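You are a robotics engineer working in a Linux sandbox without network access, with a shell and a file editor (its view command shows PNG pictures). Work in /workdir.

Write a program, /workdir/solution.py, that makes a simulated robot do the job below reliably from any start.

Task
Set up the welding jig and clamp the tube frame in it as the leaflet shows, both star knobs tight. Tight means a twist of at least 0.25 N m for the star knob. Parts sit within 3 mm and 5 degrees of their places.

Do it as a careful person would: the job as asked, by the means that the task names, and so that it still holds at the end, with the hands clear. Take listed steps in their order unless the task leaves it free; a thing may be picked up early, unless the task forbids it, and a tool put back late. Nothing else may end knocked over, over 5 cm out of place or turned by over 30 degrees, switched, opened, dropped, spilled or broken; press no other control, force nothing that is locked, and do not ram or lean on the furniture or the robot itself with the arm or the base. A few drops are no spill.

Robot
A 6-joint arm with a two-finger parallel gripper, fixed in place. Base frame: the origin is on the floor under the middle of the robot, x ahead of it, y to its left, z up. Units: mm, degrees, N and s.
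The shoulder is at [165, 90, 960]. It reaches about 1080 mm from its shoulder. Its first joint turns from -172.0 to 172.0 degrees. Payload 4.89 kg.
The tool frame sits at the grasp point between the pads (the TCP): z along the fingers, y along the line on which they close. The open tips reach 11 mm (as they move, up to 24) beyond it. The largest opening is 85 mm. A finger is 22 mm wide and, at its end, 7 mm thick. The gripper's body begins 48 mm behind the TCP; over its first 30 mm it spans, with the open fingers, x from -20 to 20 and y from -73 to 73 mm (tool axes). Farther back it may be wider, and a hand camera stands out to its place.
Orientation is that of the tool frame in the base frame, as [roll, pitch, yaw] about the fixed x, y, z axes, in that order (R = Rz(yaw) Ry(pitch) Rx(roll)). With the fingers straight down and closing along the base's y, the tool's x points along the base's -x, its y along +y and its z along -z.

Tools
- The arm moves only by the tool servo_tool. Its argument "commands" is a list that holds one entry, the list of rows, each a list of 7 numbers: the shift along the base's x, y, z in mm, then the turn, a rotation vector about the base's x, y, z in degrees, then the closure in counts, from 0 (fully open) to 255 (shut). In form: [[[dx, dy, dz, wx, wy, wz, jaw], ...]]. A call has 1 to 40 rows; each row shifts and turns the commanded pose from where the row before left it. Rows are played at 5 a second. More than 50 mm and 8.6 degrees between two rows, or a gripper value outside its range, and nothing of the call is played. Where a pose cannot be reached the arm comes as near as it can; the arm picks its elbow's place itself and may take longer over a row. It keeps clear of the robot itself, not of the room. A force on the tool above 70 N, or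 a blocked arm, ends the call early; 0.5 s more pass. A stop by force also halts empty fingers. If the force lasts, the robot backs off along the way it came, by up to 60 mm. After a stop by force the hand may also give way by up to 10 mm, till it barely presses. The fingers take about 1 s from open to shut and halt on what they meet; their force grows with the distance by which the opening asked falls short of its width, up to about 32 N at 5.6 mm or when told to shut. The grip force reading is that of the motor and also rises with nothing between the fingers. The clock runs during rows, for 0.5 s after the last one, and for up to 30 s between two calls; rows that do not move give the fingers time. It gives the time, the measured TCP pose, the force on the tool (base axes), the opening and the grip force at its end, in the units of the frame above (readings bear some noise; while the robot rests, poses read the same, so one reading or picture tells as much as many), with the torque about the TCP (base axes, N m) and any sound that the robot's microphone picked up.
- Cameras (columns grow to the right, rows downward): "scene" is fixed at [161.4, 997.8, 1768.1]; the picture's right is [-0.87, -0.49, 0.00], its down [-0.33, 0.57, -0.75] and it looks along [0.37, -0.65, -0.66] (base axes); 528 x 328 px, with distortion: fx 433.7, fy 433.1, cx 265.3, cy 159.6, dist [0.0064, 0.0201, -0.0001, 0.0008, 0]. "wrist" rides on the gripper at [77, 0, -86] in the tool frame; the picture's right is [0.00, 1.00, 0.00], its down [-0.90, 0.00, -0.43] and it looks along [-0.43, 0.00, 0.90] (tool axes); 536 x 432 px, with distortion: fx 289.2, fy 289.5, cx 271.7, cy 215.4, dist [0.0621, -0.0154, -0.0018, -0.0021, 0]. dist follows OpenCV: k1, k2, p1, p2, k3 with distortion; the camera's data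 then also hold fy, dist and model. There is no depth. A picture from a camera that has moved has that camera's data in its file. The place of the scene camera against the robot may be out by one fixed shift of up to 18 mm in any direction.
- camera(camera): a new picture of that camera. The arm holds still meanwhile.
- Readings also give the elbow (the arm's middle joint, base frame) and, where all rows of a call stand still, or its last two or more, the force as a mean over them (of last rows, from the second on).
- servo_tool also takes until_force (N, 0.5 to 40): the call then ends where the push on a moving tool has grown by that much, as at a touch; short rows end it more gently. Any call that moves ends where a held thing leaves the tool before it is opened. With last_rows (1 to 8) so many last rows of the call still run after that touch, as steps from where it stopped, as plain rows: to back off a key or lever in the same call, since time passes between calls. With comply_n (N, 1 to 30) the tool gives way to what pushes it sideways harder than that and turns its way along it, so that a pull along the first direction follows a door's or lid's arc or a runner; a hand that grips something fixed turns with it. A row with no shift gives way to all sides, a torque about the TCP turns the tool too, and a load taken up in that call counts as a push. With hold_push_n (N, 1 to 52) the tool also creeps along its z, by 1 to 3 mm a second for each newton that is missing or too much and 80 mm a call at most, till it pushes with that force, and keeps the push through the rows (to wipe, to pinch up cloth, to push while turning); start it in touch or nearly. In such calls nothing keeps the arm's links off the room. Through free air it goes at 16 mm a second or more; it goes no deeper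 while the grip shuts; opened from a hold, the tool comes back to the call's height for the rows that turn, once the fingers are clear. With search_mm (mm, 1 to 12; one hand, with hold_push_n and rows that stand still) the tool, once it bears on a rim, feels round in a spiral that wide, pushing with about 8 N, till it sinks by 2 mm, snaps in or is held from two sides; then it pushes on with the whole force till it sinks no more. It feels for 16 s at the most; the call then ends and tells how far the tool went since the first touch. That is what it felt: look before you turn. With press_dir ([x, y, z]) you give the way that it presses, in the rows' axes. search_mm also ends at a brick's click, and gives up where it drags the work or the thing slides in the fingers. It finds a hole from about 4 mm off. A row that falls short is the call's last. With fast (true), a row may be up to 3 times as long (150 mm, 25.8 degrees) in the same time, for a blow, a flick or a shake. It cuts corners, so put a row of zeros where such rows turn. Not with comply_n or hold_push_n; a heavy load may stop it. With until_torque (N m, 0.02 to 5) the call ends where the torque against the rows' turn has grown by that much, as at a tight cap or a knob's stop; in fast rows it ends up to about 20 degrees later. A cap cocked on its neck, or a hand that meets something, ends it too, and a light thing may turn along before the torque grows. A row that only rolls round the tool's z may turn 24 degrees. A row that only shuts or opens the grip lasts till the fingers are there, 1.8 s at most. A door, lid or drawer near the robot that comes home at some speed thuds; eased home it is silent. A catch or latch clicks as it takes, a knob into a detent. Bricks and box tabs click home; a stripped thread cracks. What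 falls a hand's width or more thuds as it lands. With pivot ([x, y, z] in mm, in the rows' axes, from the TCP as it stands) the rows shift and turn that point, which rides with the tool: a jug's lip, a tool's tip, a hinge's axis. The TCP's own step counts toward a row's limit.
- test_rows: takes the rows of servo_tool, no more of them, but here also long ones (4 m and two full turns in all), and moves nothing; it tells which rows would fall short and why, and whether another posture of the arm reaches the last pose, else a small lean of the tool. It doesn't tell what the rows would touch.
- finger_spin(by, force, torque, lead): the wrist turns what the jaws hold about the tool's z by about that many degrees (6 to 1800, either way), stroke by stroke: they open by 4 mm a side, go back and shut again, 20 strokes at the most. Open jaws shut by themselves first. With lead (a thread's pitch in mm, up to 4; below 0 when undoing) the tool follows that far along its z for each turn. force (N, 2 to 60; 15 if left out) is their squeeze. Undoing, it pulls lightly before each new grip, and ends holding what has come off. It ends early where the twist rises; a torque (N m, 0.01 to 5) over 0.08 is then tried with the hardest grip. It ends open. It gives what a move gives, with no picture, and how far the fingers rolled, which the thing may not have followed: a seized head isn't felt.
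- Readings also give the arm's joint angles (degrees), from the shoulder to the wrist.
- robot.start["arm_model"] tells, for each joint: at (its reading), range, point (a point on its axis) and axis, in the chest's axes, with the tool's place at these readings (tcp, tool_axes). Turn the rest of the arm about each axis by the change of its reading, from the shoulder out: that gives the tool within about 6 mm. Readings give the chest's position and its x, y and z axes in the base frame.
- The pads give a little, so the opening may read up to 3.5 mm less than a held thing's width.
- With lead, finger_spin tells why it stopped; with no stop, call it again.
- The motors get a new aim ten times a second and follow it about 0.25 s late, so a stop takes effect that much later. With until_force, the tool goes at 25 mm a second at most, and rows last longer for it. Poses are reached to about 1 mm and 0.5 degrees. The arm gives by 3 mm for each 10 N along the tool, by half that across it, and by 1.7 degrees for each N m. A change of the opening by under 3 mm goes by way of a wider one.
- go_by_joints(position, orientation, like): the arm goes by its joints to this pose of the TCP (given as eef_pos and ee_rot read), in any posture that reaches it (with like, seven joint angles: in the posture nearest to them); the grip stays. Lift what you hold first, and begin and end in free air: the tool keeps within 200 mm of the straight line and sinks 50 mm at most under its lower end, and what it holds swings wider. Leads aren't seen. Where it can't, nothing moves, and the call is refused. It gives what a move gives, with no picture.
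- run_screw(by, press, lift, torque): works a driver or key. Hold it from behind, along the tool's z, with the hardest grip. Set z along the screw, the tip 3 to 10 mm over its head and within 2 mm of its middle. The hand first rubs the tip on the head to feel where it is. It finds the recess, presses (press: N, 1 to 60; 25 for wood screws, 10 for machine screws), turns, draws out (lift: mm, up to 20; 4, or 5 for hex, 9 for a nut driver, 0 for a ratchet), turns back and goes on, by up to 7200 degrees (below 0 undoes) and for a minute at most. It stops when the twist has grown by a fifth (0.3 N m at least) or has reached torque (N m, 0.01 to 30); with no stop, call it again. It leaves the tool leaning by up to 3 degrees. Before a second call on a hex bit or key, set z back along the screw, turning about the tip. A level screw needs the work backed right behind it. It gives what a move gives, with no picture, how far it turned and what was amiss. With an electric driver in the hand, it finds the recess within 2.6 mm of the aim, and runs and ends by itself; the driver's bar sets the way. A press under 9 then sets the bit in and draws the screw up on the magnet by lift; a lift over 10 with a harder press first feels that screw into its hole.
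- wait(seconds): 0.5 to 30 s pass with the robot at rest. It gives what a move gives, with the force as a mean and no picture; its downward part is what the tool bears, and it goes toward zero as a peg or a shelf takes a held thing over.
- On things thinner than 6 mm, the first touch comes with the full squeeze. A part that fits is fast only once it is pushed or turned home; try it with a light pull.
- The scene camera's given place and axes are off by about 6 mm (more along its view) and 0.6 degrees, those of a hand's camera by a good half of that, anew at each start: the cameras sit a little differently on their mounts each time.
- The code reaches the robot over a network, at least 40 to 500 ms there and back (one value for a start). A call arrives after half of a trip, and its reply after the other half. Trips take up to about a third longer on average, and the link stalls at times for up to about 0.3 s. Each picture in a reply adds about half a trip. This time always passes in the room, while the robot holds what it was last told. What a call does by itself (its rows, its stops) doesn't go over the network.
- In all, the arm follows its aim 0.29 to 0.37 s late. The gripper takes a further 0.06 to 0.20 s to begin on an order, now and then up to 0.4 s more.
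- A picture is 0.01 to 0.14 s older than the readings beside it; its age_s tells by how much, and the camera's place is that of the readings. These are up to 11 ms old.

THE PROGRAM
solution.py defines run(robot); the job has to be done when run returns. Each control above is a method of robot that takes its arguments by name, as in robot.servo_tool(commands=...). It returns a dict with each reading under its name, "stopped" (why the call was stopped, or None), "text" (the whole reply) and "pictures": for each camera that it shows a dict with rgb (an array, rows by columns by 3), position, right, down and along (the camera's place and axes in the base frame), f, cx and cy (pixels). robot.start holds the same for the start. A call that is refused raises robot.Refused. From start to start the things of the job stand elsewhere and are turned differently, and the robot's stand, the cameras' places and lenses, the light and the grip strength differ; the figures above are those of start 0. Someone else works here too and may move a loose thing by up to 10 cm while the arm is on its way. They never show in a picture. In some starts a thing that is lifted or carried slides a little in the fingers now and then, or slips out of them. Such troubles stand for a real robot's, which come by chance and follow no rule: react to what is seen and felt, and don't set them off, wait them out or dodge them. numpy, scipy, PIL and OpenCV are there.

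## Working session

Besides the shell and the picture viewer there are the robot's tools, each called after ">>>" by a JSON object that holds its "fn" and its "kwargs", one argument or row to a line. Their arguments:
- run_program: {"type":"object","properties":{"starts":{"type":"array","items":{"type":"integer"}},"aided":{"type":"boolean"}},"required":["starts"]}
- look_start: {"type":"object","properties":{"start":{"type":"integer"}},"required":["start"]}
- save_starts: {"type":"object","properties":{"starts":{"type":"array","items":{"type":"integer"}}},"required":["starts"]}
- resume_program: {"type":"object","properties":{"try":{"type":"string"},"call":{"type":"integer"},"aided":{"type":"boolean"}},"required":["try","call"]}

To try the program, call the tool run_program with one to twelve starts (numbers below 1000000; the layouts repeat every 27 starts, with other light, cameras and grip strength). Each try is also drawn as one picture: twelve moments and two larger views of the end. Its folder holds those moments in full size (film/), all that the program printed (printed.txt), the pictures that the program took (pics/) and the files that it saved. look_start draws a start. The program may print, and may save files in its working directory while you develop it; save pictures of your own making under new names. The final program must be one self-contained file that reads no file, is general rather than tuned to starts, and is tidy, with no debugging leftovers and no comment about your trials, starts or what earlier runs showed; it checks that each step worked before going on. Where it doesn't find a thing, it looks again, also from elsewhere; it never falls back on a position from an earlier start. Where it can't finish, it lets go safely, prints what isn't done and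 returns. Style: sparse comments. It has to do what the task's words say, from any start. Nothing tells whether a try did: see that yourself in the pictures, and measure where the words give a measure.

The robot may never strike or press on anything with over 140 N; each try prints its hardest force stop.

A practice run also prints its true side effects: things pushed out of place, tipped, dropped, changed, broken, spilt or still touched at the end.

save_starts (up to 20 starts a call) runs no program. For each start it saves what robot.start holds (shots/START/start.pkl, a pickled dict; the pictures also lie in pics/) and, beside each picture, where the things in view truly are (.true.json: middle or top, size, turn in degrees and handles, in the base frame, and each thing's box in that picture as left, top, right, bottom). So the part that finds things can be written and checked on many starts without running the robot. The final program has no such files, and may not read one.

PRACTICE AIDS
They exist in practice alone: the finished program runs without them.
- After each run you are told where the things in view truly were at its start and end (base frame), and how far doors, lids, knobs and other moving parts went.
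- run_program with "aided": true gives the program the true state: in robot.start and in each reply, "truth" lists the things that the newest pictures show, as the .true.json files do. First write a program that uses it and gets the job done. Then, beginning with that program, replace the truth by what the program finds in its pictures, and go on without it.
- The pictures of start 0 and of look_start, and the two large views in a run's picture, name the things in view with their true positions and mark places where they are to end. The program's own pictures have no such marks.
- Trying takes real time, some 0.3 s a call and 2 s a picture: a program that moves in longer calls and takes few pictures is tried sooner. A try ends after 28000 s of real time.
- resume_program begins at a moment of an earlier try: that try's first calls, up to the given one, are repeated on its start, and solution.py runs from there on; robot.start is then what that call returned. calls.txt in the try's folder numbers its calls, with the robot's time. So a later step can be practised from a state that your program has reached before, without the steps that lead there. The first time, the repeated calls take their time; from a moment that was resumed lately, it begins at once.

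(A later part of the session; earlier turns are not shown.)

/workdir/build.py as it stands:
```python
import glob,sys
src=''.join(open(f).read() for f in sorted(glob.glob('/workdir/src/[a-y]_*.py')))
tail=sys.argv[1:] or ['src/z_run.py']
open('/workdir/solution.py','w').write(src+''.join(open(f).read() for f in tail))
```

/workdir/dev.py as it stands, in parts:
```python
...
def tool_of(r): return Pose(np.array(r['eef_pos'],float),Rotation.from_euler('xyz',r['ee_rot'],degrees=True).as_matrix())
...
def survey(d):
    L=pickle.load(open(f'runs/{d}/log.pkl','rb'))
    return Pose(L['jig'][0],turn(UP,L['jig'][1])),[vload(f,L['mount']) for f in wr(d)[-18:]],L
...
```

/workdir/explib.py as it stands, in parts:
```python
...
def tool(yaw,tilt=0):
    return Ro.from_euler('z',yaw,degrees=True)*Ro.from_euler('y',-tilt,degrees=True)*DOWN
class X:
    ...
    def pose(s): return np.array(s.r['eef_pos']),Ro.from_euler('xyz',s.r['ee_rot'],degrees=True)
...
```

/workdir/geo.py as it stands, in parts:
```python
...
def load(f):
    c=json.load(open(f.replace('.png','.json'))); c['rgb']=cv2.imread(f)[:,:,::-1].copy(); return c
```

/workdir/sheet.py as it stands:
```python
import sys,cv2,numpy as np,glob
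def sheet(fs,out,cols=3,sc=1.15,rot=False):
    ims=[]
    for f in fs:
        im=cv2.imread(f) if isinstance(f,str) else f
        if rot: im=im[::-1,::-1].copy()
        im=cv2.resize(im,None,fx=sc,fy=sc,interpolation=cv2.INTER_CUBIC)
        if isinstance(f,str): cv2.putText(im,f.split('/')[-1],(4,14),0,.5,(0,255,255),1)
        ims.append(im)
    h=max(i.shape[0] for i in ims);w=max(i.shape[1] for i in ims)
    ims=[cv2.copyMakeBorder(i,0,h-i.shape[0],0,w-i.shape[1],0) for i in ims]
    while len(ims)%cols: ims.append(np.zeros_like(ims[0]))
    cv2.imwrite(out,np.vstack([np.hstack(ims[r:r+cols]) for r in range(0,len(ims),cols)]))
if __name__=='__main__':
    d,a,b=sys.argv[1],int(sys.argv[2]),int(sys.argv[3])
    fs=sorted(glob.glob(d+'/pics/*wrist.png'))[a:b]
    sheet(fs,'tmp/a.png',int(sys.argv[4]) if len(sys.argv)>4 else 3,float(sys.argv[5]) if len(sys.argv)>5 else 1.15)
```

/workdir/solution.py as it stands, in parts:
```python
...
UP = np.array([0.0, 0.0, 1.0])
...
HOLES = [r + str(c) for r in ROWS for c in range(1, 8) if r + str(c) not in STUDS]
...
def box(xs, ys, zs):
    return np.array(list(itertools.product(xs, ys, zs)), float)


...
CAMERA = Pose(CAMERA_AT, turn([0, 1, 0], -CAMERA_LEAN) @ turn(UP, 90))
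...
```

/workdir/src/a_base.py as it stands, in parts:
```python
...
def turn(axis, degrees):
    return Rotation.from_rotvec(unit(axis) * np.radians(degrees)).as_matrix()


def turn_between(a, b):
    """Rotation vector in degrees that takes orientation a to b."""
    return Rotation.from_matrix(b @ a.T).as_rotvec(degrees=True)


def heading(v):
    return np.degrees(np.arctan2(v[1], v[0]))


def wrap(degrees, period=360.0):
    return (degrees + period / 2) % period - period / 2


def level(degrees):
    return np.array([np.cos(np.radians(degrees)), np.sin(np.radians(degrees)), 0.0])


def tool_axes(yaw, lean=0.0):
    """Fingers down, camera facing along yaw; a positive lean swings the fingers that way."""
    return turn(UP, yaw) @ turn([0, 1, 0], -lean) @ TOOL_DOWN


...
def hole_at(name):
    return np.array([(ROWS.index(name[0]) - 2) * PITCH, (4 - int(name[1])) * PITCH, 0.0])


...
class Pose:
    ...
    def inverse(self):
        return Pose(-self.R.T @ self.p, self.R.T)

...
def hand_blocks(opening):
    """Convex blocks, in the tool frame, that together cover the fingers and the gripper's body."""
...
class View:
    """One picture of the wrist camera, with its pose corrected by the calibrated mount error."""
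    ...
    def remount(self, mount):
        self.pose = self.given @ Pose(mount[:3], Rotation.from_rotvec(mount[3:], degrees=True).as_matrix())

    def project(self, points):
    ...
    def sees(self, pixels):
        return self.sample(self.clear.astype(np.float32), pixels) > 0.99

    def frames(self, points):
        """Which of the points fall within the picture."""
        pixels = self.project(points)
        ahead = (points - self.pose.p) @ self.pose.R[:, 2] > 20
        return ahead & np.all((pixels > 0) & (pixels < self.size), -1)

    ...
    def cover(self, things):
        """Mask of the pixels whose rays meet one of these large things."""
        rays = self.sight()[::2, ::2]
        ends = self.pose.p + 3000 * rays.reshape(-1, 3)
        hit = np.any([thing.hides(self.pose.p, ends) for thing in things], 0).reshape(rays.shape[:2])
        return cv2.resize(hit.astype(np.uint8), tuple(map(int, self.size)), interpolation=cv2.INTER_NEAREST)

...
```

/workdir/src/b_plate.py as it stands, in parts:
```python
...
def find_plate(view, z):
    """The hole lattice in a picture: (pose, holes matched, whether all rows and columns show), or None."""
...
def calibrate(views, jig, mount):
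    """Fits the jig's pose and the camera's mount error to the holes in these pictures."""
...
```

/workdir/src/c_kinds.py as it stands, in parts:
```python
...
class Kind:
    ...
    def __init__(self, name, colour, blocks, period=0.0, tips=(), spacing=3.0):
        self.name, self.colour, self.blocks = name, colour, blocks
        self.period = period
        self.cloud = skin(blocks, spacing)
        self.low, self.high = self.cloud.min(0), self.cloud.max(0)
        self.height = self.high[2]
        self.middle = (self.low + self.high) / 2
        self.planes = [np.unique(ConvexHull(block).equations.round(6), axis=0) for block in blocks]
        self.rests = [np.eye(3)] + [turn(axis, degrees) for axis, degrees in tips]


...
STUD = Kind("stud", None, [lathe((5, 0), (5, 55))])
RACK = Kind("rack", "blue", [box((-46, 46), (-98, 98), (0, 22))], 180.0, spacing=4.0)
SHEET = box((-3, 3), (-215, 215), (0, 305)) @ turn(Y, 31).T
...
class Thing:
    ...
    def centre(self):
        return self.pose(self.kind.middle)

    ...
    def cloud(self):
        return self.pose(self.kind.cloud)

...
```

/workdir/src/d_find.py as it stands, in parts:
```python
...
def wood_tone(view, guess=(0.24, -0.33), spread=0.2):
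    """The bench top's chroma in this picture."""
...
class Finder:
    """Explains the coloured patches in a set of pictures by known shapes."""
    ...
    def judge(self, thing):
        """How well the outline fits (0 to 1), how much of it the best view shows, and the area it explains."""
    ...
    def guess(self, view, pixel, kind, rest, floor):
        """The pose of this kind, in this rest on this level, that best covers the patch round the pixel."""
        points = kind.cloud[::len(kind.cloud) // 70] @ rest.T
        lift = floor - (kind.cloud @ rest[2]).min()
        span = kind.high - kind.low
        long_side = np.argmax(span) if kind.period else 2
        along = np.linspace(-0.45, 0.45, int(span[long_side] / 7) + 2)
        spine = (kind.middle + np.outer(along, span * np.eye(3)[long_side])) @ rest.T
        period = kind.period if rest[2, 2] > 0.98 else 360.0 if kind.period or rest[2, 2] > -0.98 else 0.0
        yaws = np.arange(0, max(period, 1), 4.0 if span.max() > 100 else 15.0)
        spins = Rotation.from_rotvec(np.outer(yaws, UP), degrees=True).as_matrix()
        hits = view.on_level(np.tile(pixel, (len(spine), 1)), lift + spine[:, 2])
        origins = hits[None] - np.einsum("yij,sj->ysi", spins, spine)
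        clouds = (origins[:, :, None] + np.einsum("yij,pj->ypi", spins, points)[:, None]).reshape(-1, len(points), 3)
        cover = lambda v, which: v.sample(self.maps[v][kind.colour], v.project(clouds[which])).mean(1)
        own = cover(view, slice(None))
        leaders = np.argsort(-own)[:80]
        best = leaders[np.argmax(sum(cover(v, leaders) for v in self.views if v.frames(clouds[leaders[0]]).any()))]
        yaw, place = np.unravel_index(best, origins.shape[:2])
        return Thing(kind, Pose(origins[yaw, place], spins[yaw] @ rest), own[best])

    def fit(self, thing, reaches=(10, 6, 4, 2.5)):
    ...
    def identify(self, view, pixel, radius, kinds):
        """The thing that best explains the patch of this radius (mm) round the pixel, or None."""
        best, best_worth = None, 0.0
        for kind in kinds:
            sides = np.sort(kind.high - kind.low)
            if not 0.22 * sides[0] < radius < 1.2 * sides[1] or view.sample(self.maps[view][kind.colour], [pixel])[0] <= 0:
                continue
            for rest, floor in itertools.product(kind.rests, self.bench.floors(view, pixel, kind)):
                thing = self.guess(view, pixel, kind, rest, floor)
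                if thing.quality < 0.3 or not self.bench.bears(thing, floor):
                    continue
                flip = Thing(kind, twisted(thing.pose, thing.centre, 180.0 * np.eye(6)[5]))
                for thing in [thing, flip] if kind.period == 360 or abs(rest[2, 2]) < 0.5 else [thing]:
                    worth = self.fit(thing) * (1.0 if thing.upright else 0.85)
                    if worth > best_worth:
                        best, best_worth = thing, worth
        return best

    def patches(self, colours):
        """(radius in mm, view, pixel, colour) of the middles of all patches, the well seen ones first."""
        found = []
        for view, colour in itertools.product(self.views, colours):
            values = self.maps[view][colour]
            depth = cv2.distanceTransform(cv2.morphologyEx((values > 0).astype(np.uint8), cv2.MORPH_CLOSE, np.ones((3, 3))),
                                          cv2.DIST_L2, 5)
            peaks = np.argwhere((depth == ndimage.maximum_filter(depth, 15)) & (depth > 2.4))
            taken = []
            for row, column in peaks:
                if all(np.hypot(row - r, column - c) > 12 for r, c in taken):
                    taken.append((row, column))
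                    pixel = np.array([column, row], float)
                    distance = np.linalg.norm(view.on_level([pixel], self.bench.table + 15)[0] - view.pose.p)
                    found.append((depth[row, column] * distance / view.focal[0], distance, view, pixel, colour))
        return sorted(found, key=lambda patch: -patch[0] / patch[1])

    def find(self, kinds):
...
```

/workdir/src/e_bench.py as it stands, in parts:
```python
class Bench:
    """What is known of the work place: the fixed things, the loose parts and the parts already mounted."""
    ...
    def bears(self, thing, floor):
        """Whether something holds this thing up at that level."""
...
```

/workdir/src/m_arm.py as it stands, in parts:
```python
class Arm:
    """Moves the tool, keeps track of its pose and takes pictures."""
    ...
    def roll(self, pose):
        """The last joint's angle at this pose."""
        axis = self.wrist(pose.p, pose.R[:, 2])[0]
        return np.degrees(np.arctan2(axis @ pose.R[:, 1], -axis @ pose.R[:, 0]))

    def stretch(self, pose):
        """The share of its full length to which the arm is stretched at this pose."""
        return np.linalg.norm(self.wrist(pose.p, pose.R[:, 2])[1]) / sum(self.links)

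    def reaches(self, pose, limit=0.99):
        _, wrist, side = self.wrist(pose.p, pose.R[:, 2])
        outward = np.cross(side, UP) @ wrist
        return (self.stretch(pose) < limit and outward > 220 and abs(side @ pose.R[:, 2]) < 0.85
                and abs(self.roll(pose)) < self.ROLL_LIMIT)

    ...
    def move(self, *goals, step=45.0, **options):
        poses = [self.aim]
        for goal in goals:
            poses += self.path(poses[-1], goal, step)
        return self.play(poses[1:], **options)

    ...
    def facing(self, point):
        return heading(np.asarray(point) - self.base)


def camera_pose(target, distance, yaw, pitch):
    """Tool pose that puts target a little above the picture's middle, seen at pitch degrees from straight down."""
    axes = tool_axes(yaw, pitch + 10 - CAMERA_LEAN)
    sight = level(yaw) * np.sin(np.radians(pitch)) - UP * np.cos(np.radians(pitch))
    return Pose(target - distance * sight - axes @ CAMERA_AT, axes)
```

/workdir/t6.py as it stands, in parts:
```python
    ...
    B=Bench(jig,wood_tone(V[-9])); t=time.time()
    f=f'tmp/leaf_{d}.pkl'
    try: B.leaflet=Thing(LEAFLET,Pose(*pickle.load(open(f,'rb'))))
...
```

View /workdir/tmp/a.png

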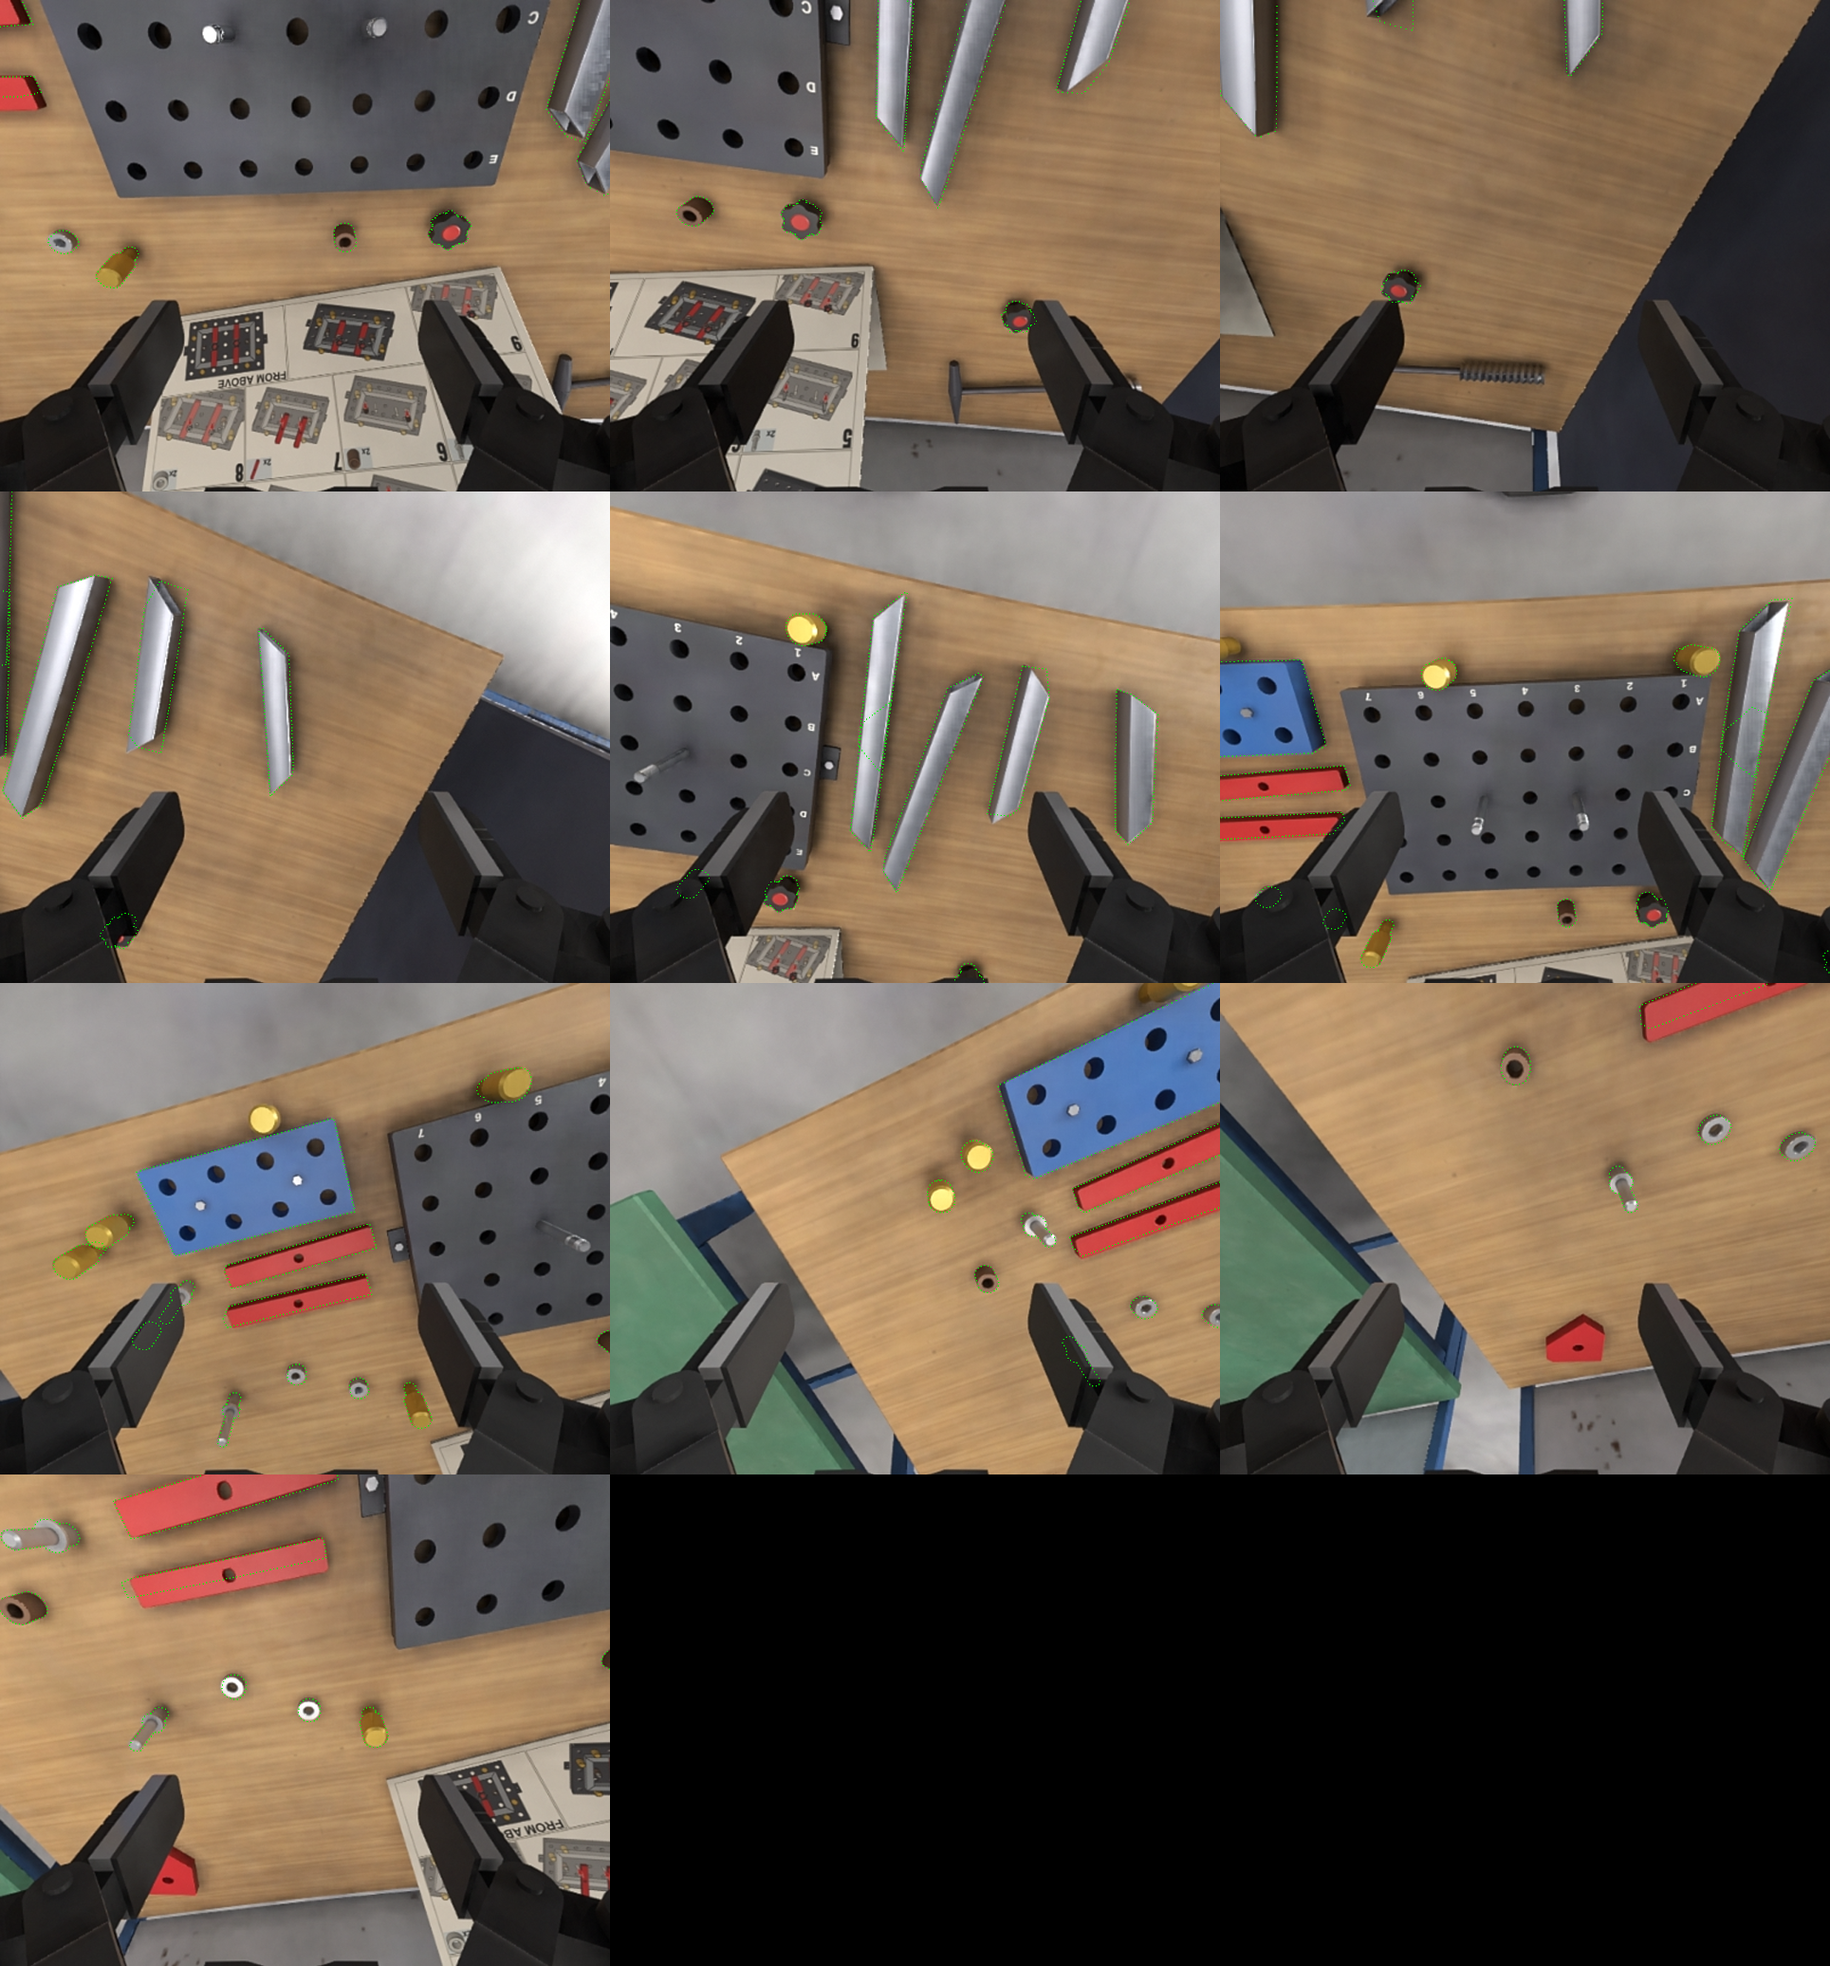

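```bash
cd /workdir; cat > t7.py <<'E'
from dev import *
import sys
d=sys.argv[1]; P=np.array(eval(sys.argv[2]),float)
jig,V,L=survey(d)
B=Bench(jig,wood_tone(V[-9])); B.leaflet=Thing(LEAFLET,Pose(*pickle.load(open(f'tmp/leaf_{d}.pkl','rb'))))
F=Finder(B,V[-10:]); r=F.find([RACK]); B.solids+=r[:1]
of=F.fit; og=F.guess
def guess(view,pixel,kind,rest,floor):
    t=og(view,pixel,kind,rest,floor)
    if np.linalg.norm(t.centre-P)<R: print('guess',V.index(view)-8,pixel,kind.name,t.upright,floor.round(),t.centre.round(),round(t.quality,2),B.bears(t,floor))
    return t
def fit(t):
    w=of(t)
    if np.linalg.norm(t.centre-P)<R: print('   fit',t.centre.round(1),np.round(F.judge(t),2),round(w))
    return w
R=float(sys.argv[3])
F.fit=fit;F.guess=guess
F.find(KINDS)
E
python t7.py 009_start13 534,-332,766 40 | head -30;  python t7.py 009_start13 653,177,752 60 | head -30; python t7.py 009_start13 734,-360,746 20 | head -12
```

```text
guess 7 [479.   0.] stop pin True 740.0 [ 531. -332.  766.] 0.16 True
guess 7 [479.   0.] stop pin False 740.0 [ 546. -322.  753.] 0.11 True
guess 7 [479.   0.] stop pin False 740.0 [ 531. -336.  766.] -0.1 True
guess 6 [228. 118.] stop pin True 740.0 [ 532. -334.  766.] -0.07 True
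guess 6 [228. 118.] stop pin False 740.0 [ 543. -336.  753.] -0.02 True
guess 6 [228. 118.] stop pin False 740.0 [ 532. -336.  766.] 0.01 True
guess 5 [  0. 136.] stop pin True 740.0 [ 535. -331.  766.] 0.17 True
guess 5 [  0. 136.] stop pin False 740.0 [ 541. -331.  753.] 0.15 True
guess 5 [  0. 136.] stop pin False 740.0 [ 536. -336.  766.] 0.09 True
guess 7 [504.   0.] stop pin True 740.0 [ 540. -336.  766.] 0.04 True
guess 7 [504.   0.] stop pin True 762.0 [ 540. -327.  788.] 0.03 False
guess 7 [504.   0.] stop pin True 742.0 [ 540. -334.  768.] 0.1 False
guess 7 [504.   0.] stop pin False 740.0 [ 557. -327.  753.] 0.05 True
guess 7 [504.   0.] stop pin False 762.0 [ 545. -323.  775.] 0.06 False
guess 7 [504.   0.] stop pin False 742.0 [ 557. -328.  755.] 0.06 False
guess 7 [504.   0.] stop pin False 740.0 [ 540. -332.  766.] 0.06 True
guess 7 [504.   0.] stop pin False 762.0 [ 540. -340.  788.] 0.09 False
guess 7 [504.   0.] stop pin False 742.0 [ 540. -334.  768.] 0.06 False
guess 7 [463.  21.] hinge barrel True 740.0 [ 541. -352.  751.] -0.3 True
guess 7 [463.  21.] hinge barrel True 762.0 [ 541. -365.  773.] -0.32 False
guess 7 [463.  21.] hinge barrel False 740.0 [ 551. -349.  752.] 0.02 True
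guess 7 [463.  21.] hinge barrel False 762.0 [ 551. -357.  774.] -0.03 True
guess 5 [ 23. 141.] hinge barrel True 740.0 [ 541. -308.  751.] -0.35 True
guess 5 [ 23. 141.] hinge barrel True 762.0 [ 540. -303.  773.] -0.21 False
guess 5 [ 23. 141.] hinge barrel False 740.0 [ 551. -309.  752.] 0.1 True
guess 7 [475.  19.] washer True 740.0 [ 545. -332.  745.] -0.4 True
guess 7 [475.  19.] washer True 762.0 [ 544. -343.  767.] -0.39 False
guess 7 [475.  19.] washer False 740.0 [ 549. -336.  752.] 0.01 True
guess 7 [475.  19.] washer False 762.0 [ 549. -350.  774.] 0.0 False
guess 1 [245.   0.] long tube True 740.0 [651. 173. 753.] 0.21 True
guess 1 [245.   0.] long tube False 740.0 [663. 172. 753.] 0.21 True
guess 1 [245.   0.] long tube False 740.0 [638. 173. 753.] 0.2 True
guess 1 [245.   0.] short tube True 740.0 [709. 176. 753.] 0.43 True
   fit [705.3 179.3 752.8] [7.800000e-01 1.000000e+00 1.415151e+04] 8567
guess 1 [245.   0.] short tube False 740.0 [691. 174. 753.] 0.41 True
   fit [695.2 179.1 752.8] [6.900000e-01 1.000000e+00 1.429269e+04] 6902
   fit [695.2 179.1 752.8] [6.900000e-01 1.000000e+00 1.429269e+04] 6902
guess 1 [245.   0.] short tube False 740.0 [697. 175. 753.] 0.41 True
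   fit [703.6 179.2 752.8] [6.600000e-01 1.000000e+00 1.376714e+04] 5921
   fit [703.6 179.2 752.8] [6.600000e-01 1.000000e+00 1.376714e+04] 5921
guess 1 [245.   0.] locating pin True 740.0 [690. 177. 773.] 0.62 True
   fit [692.3 182.  773.3] [1.50000e-01 1.00000e+00 1.67321e+03] 0
guess 1 [245.   0.] locating pin False 740.0 [710. 179. 750.] 0.9 True
   fit [704.4 179.3 749.8] [1.50000e-01 1.00000e+00 3.42935e+03] 0
guess 1 [245.   0.] washer True 740.0 [687. 173. 745.] 0.52 True
   fit [690.7 180.5 745.3] [2.00000e-01 1.00000e+00 1.70443e+03] 0
guess 1 [245.   0.] washer False 740.0 [691. 176. 752.] 0.94 True
   fit [697.4 175.7 752.3] [1.00000e-01 1.00000e+00 1.65223e+03] 0
   fit [698.5 175.4 752.3] [1.30000e-01 1.00000e+00 1.67595e+03] 0
guess 1 [245.   0.] star knob True 740.0 [705. 178. 753.] 0.8 True
   fit [711.  179.9 753.3] [2.4000e-01 1.0000e+00 4.2308e+03] 0
guess 5 [474. 133.] long tube True 740.0 [651. 176. 753.] 0.34 True
   fit [651.3 176.1 752.8] [8.80000e-01 4.20000e-01 6.00757e+03] 4600
   fit [640.4 175.8 752.8] [6.10000e-01 4.60000e-01 4.92035e+03] 1820
guess 5 [474. 133.] short tube True 740.0 [599. 176. 753.] 0.56 True
   fit [601.4 175.2 752.8] [8.70000e-01 6.20000e-01 6.08894e+03] 4629
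guess 5 [474. 133.] short tube False 740.0 [605. 176. 753.] 0.55 True
   fit [603.5 175.2 752.8] [8.00000e-01 6.00000e-01 5.80056e+03] 3667
   fit [603.5 175.2 752.8] [8.00000e-01 6.00000e-01 5.79865e+03] 3666
guess 8 [439.   0.] bridge clamp True 740.0 [ 737. -357.  746.] 0.2 True
guess 8 [439.   0.] bridge clamp False 740.0 [ 733. -360.  753.] 0.27 True
guess 8 [412.  20.] bridge clamp True 740.0 [ 741. -359.  746.] 0.27 True
guess 8 [412.  20.] bridge clamp False 740.0 [ 736. -361.  753.] 0.42 True
   fit [ 733.9 -359.9  752.8] [6.200000e-01 1.000000e+00 1.044528e+04] 4011
   fit [ 733.9 -359.9  752.8] [6.200000e-01 1.000000e+00 1.044528e+04] 4011
```

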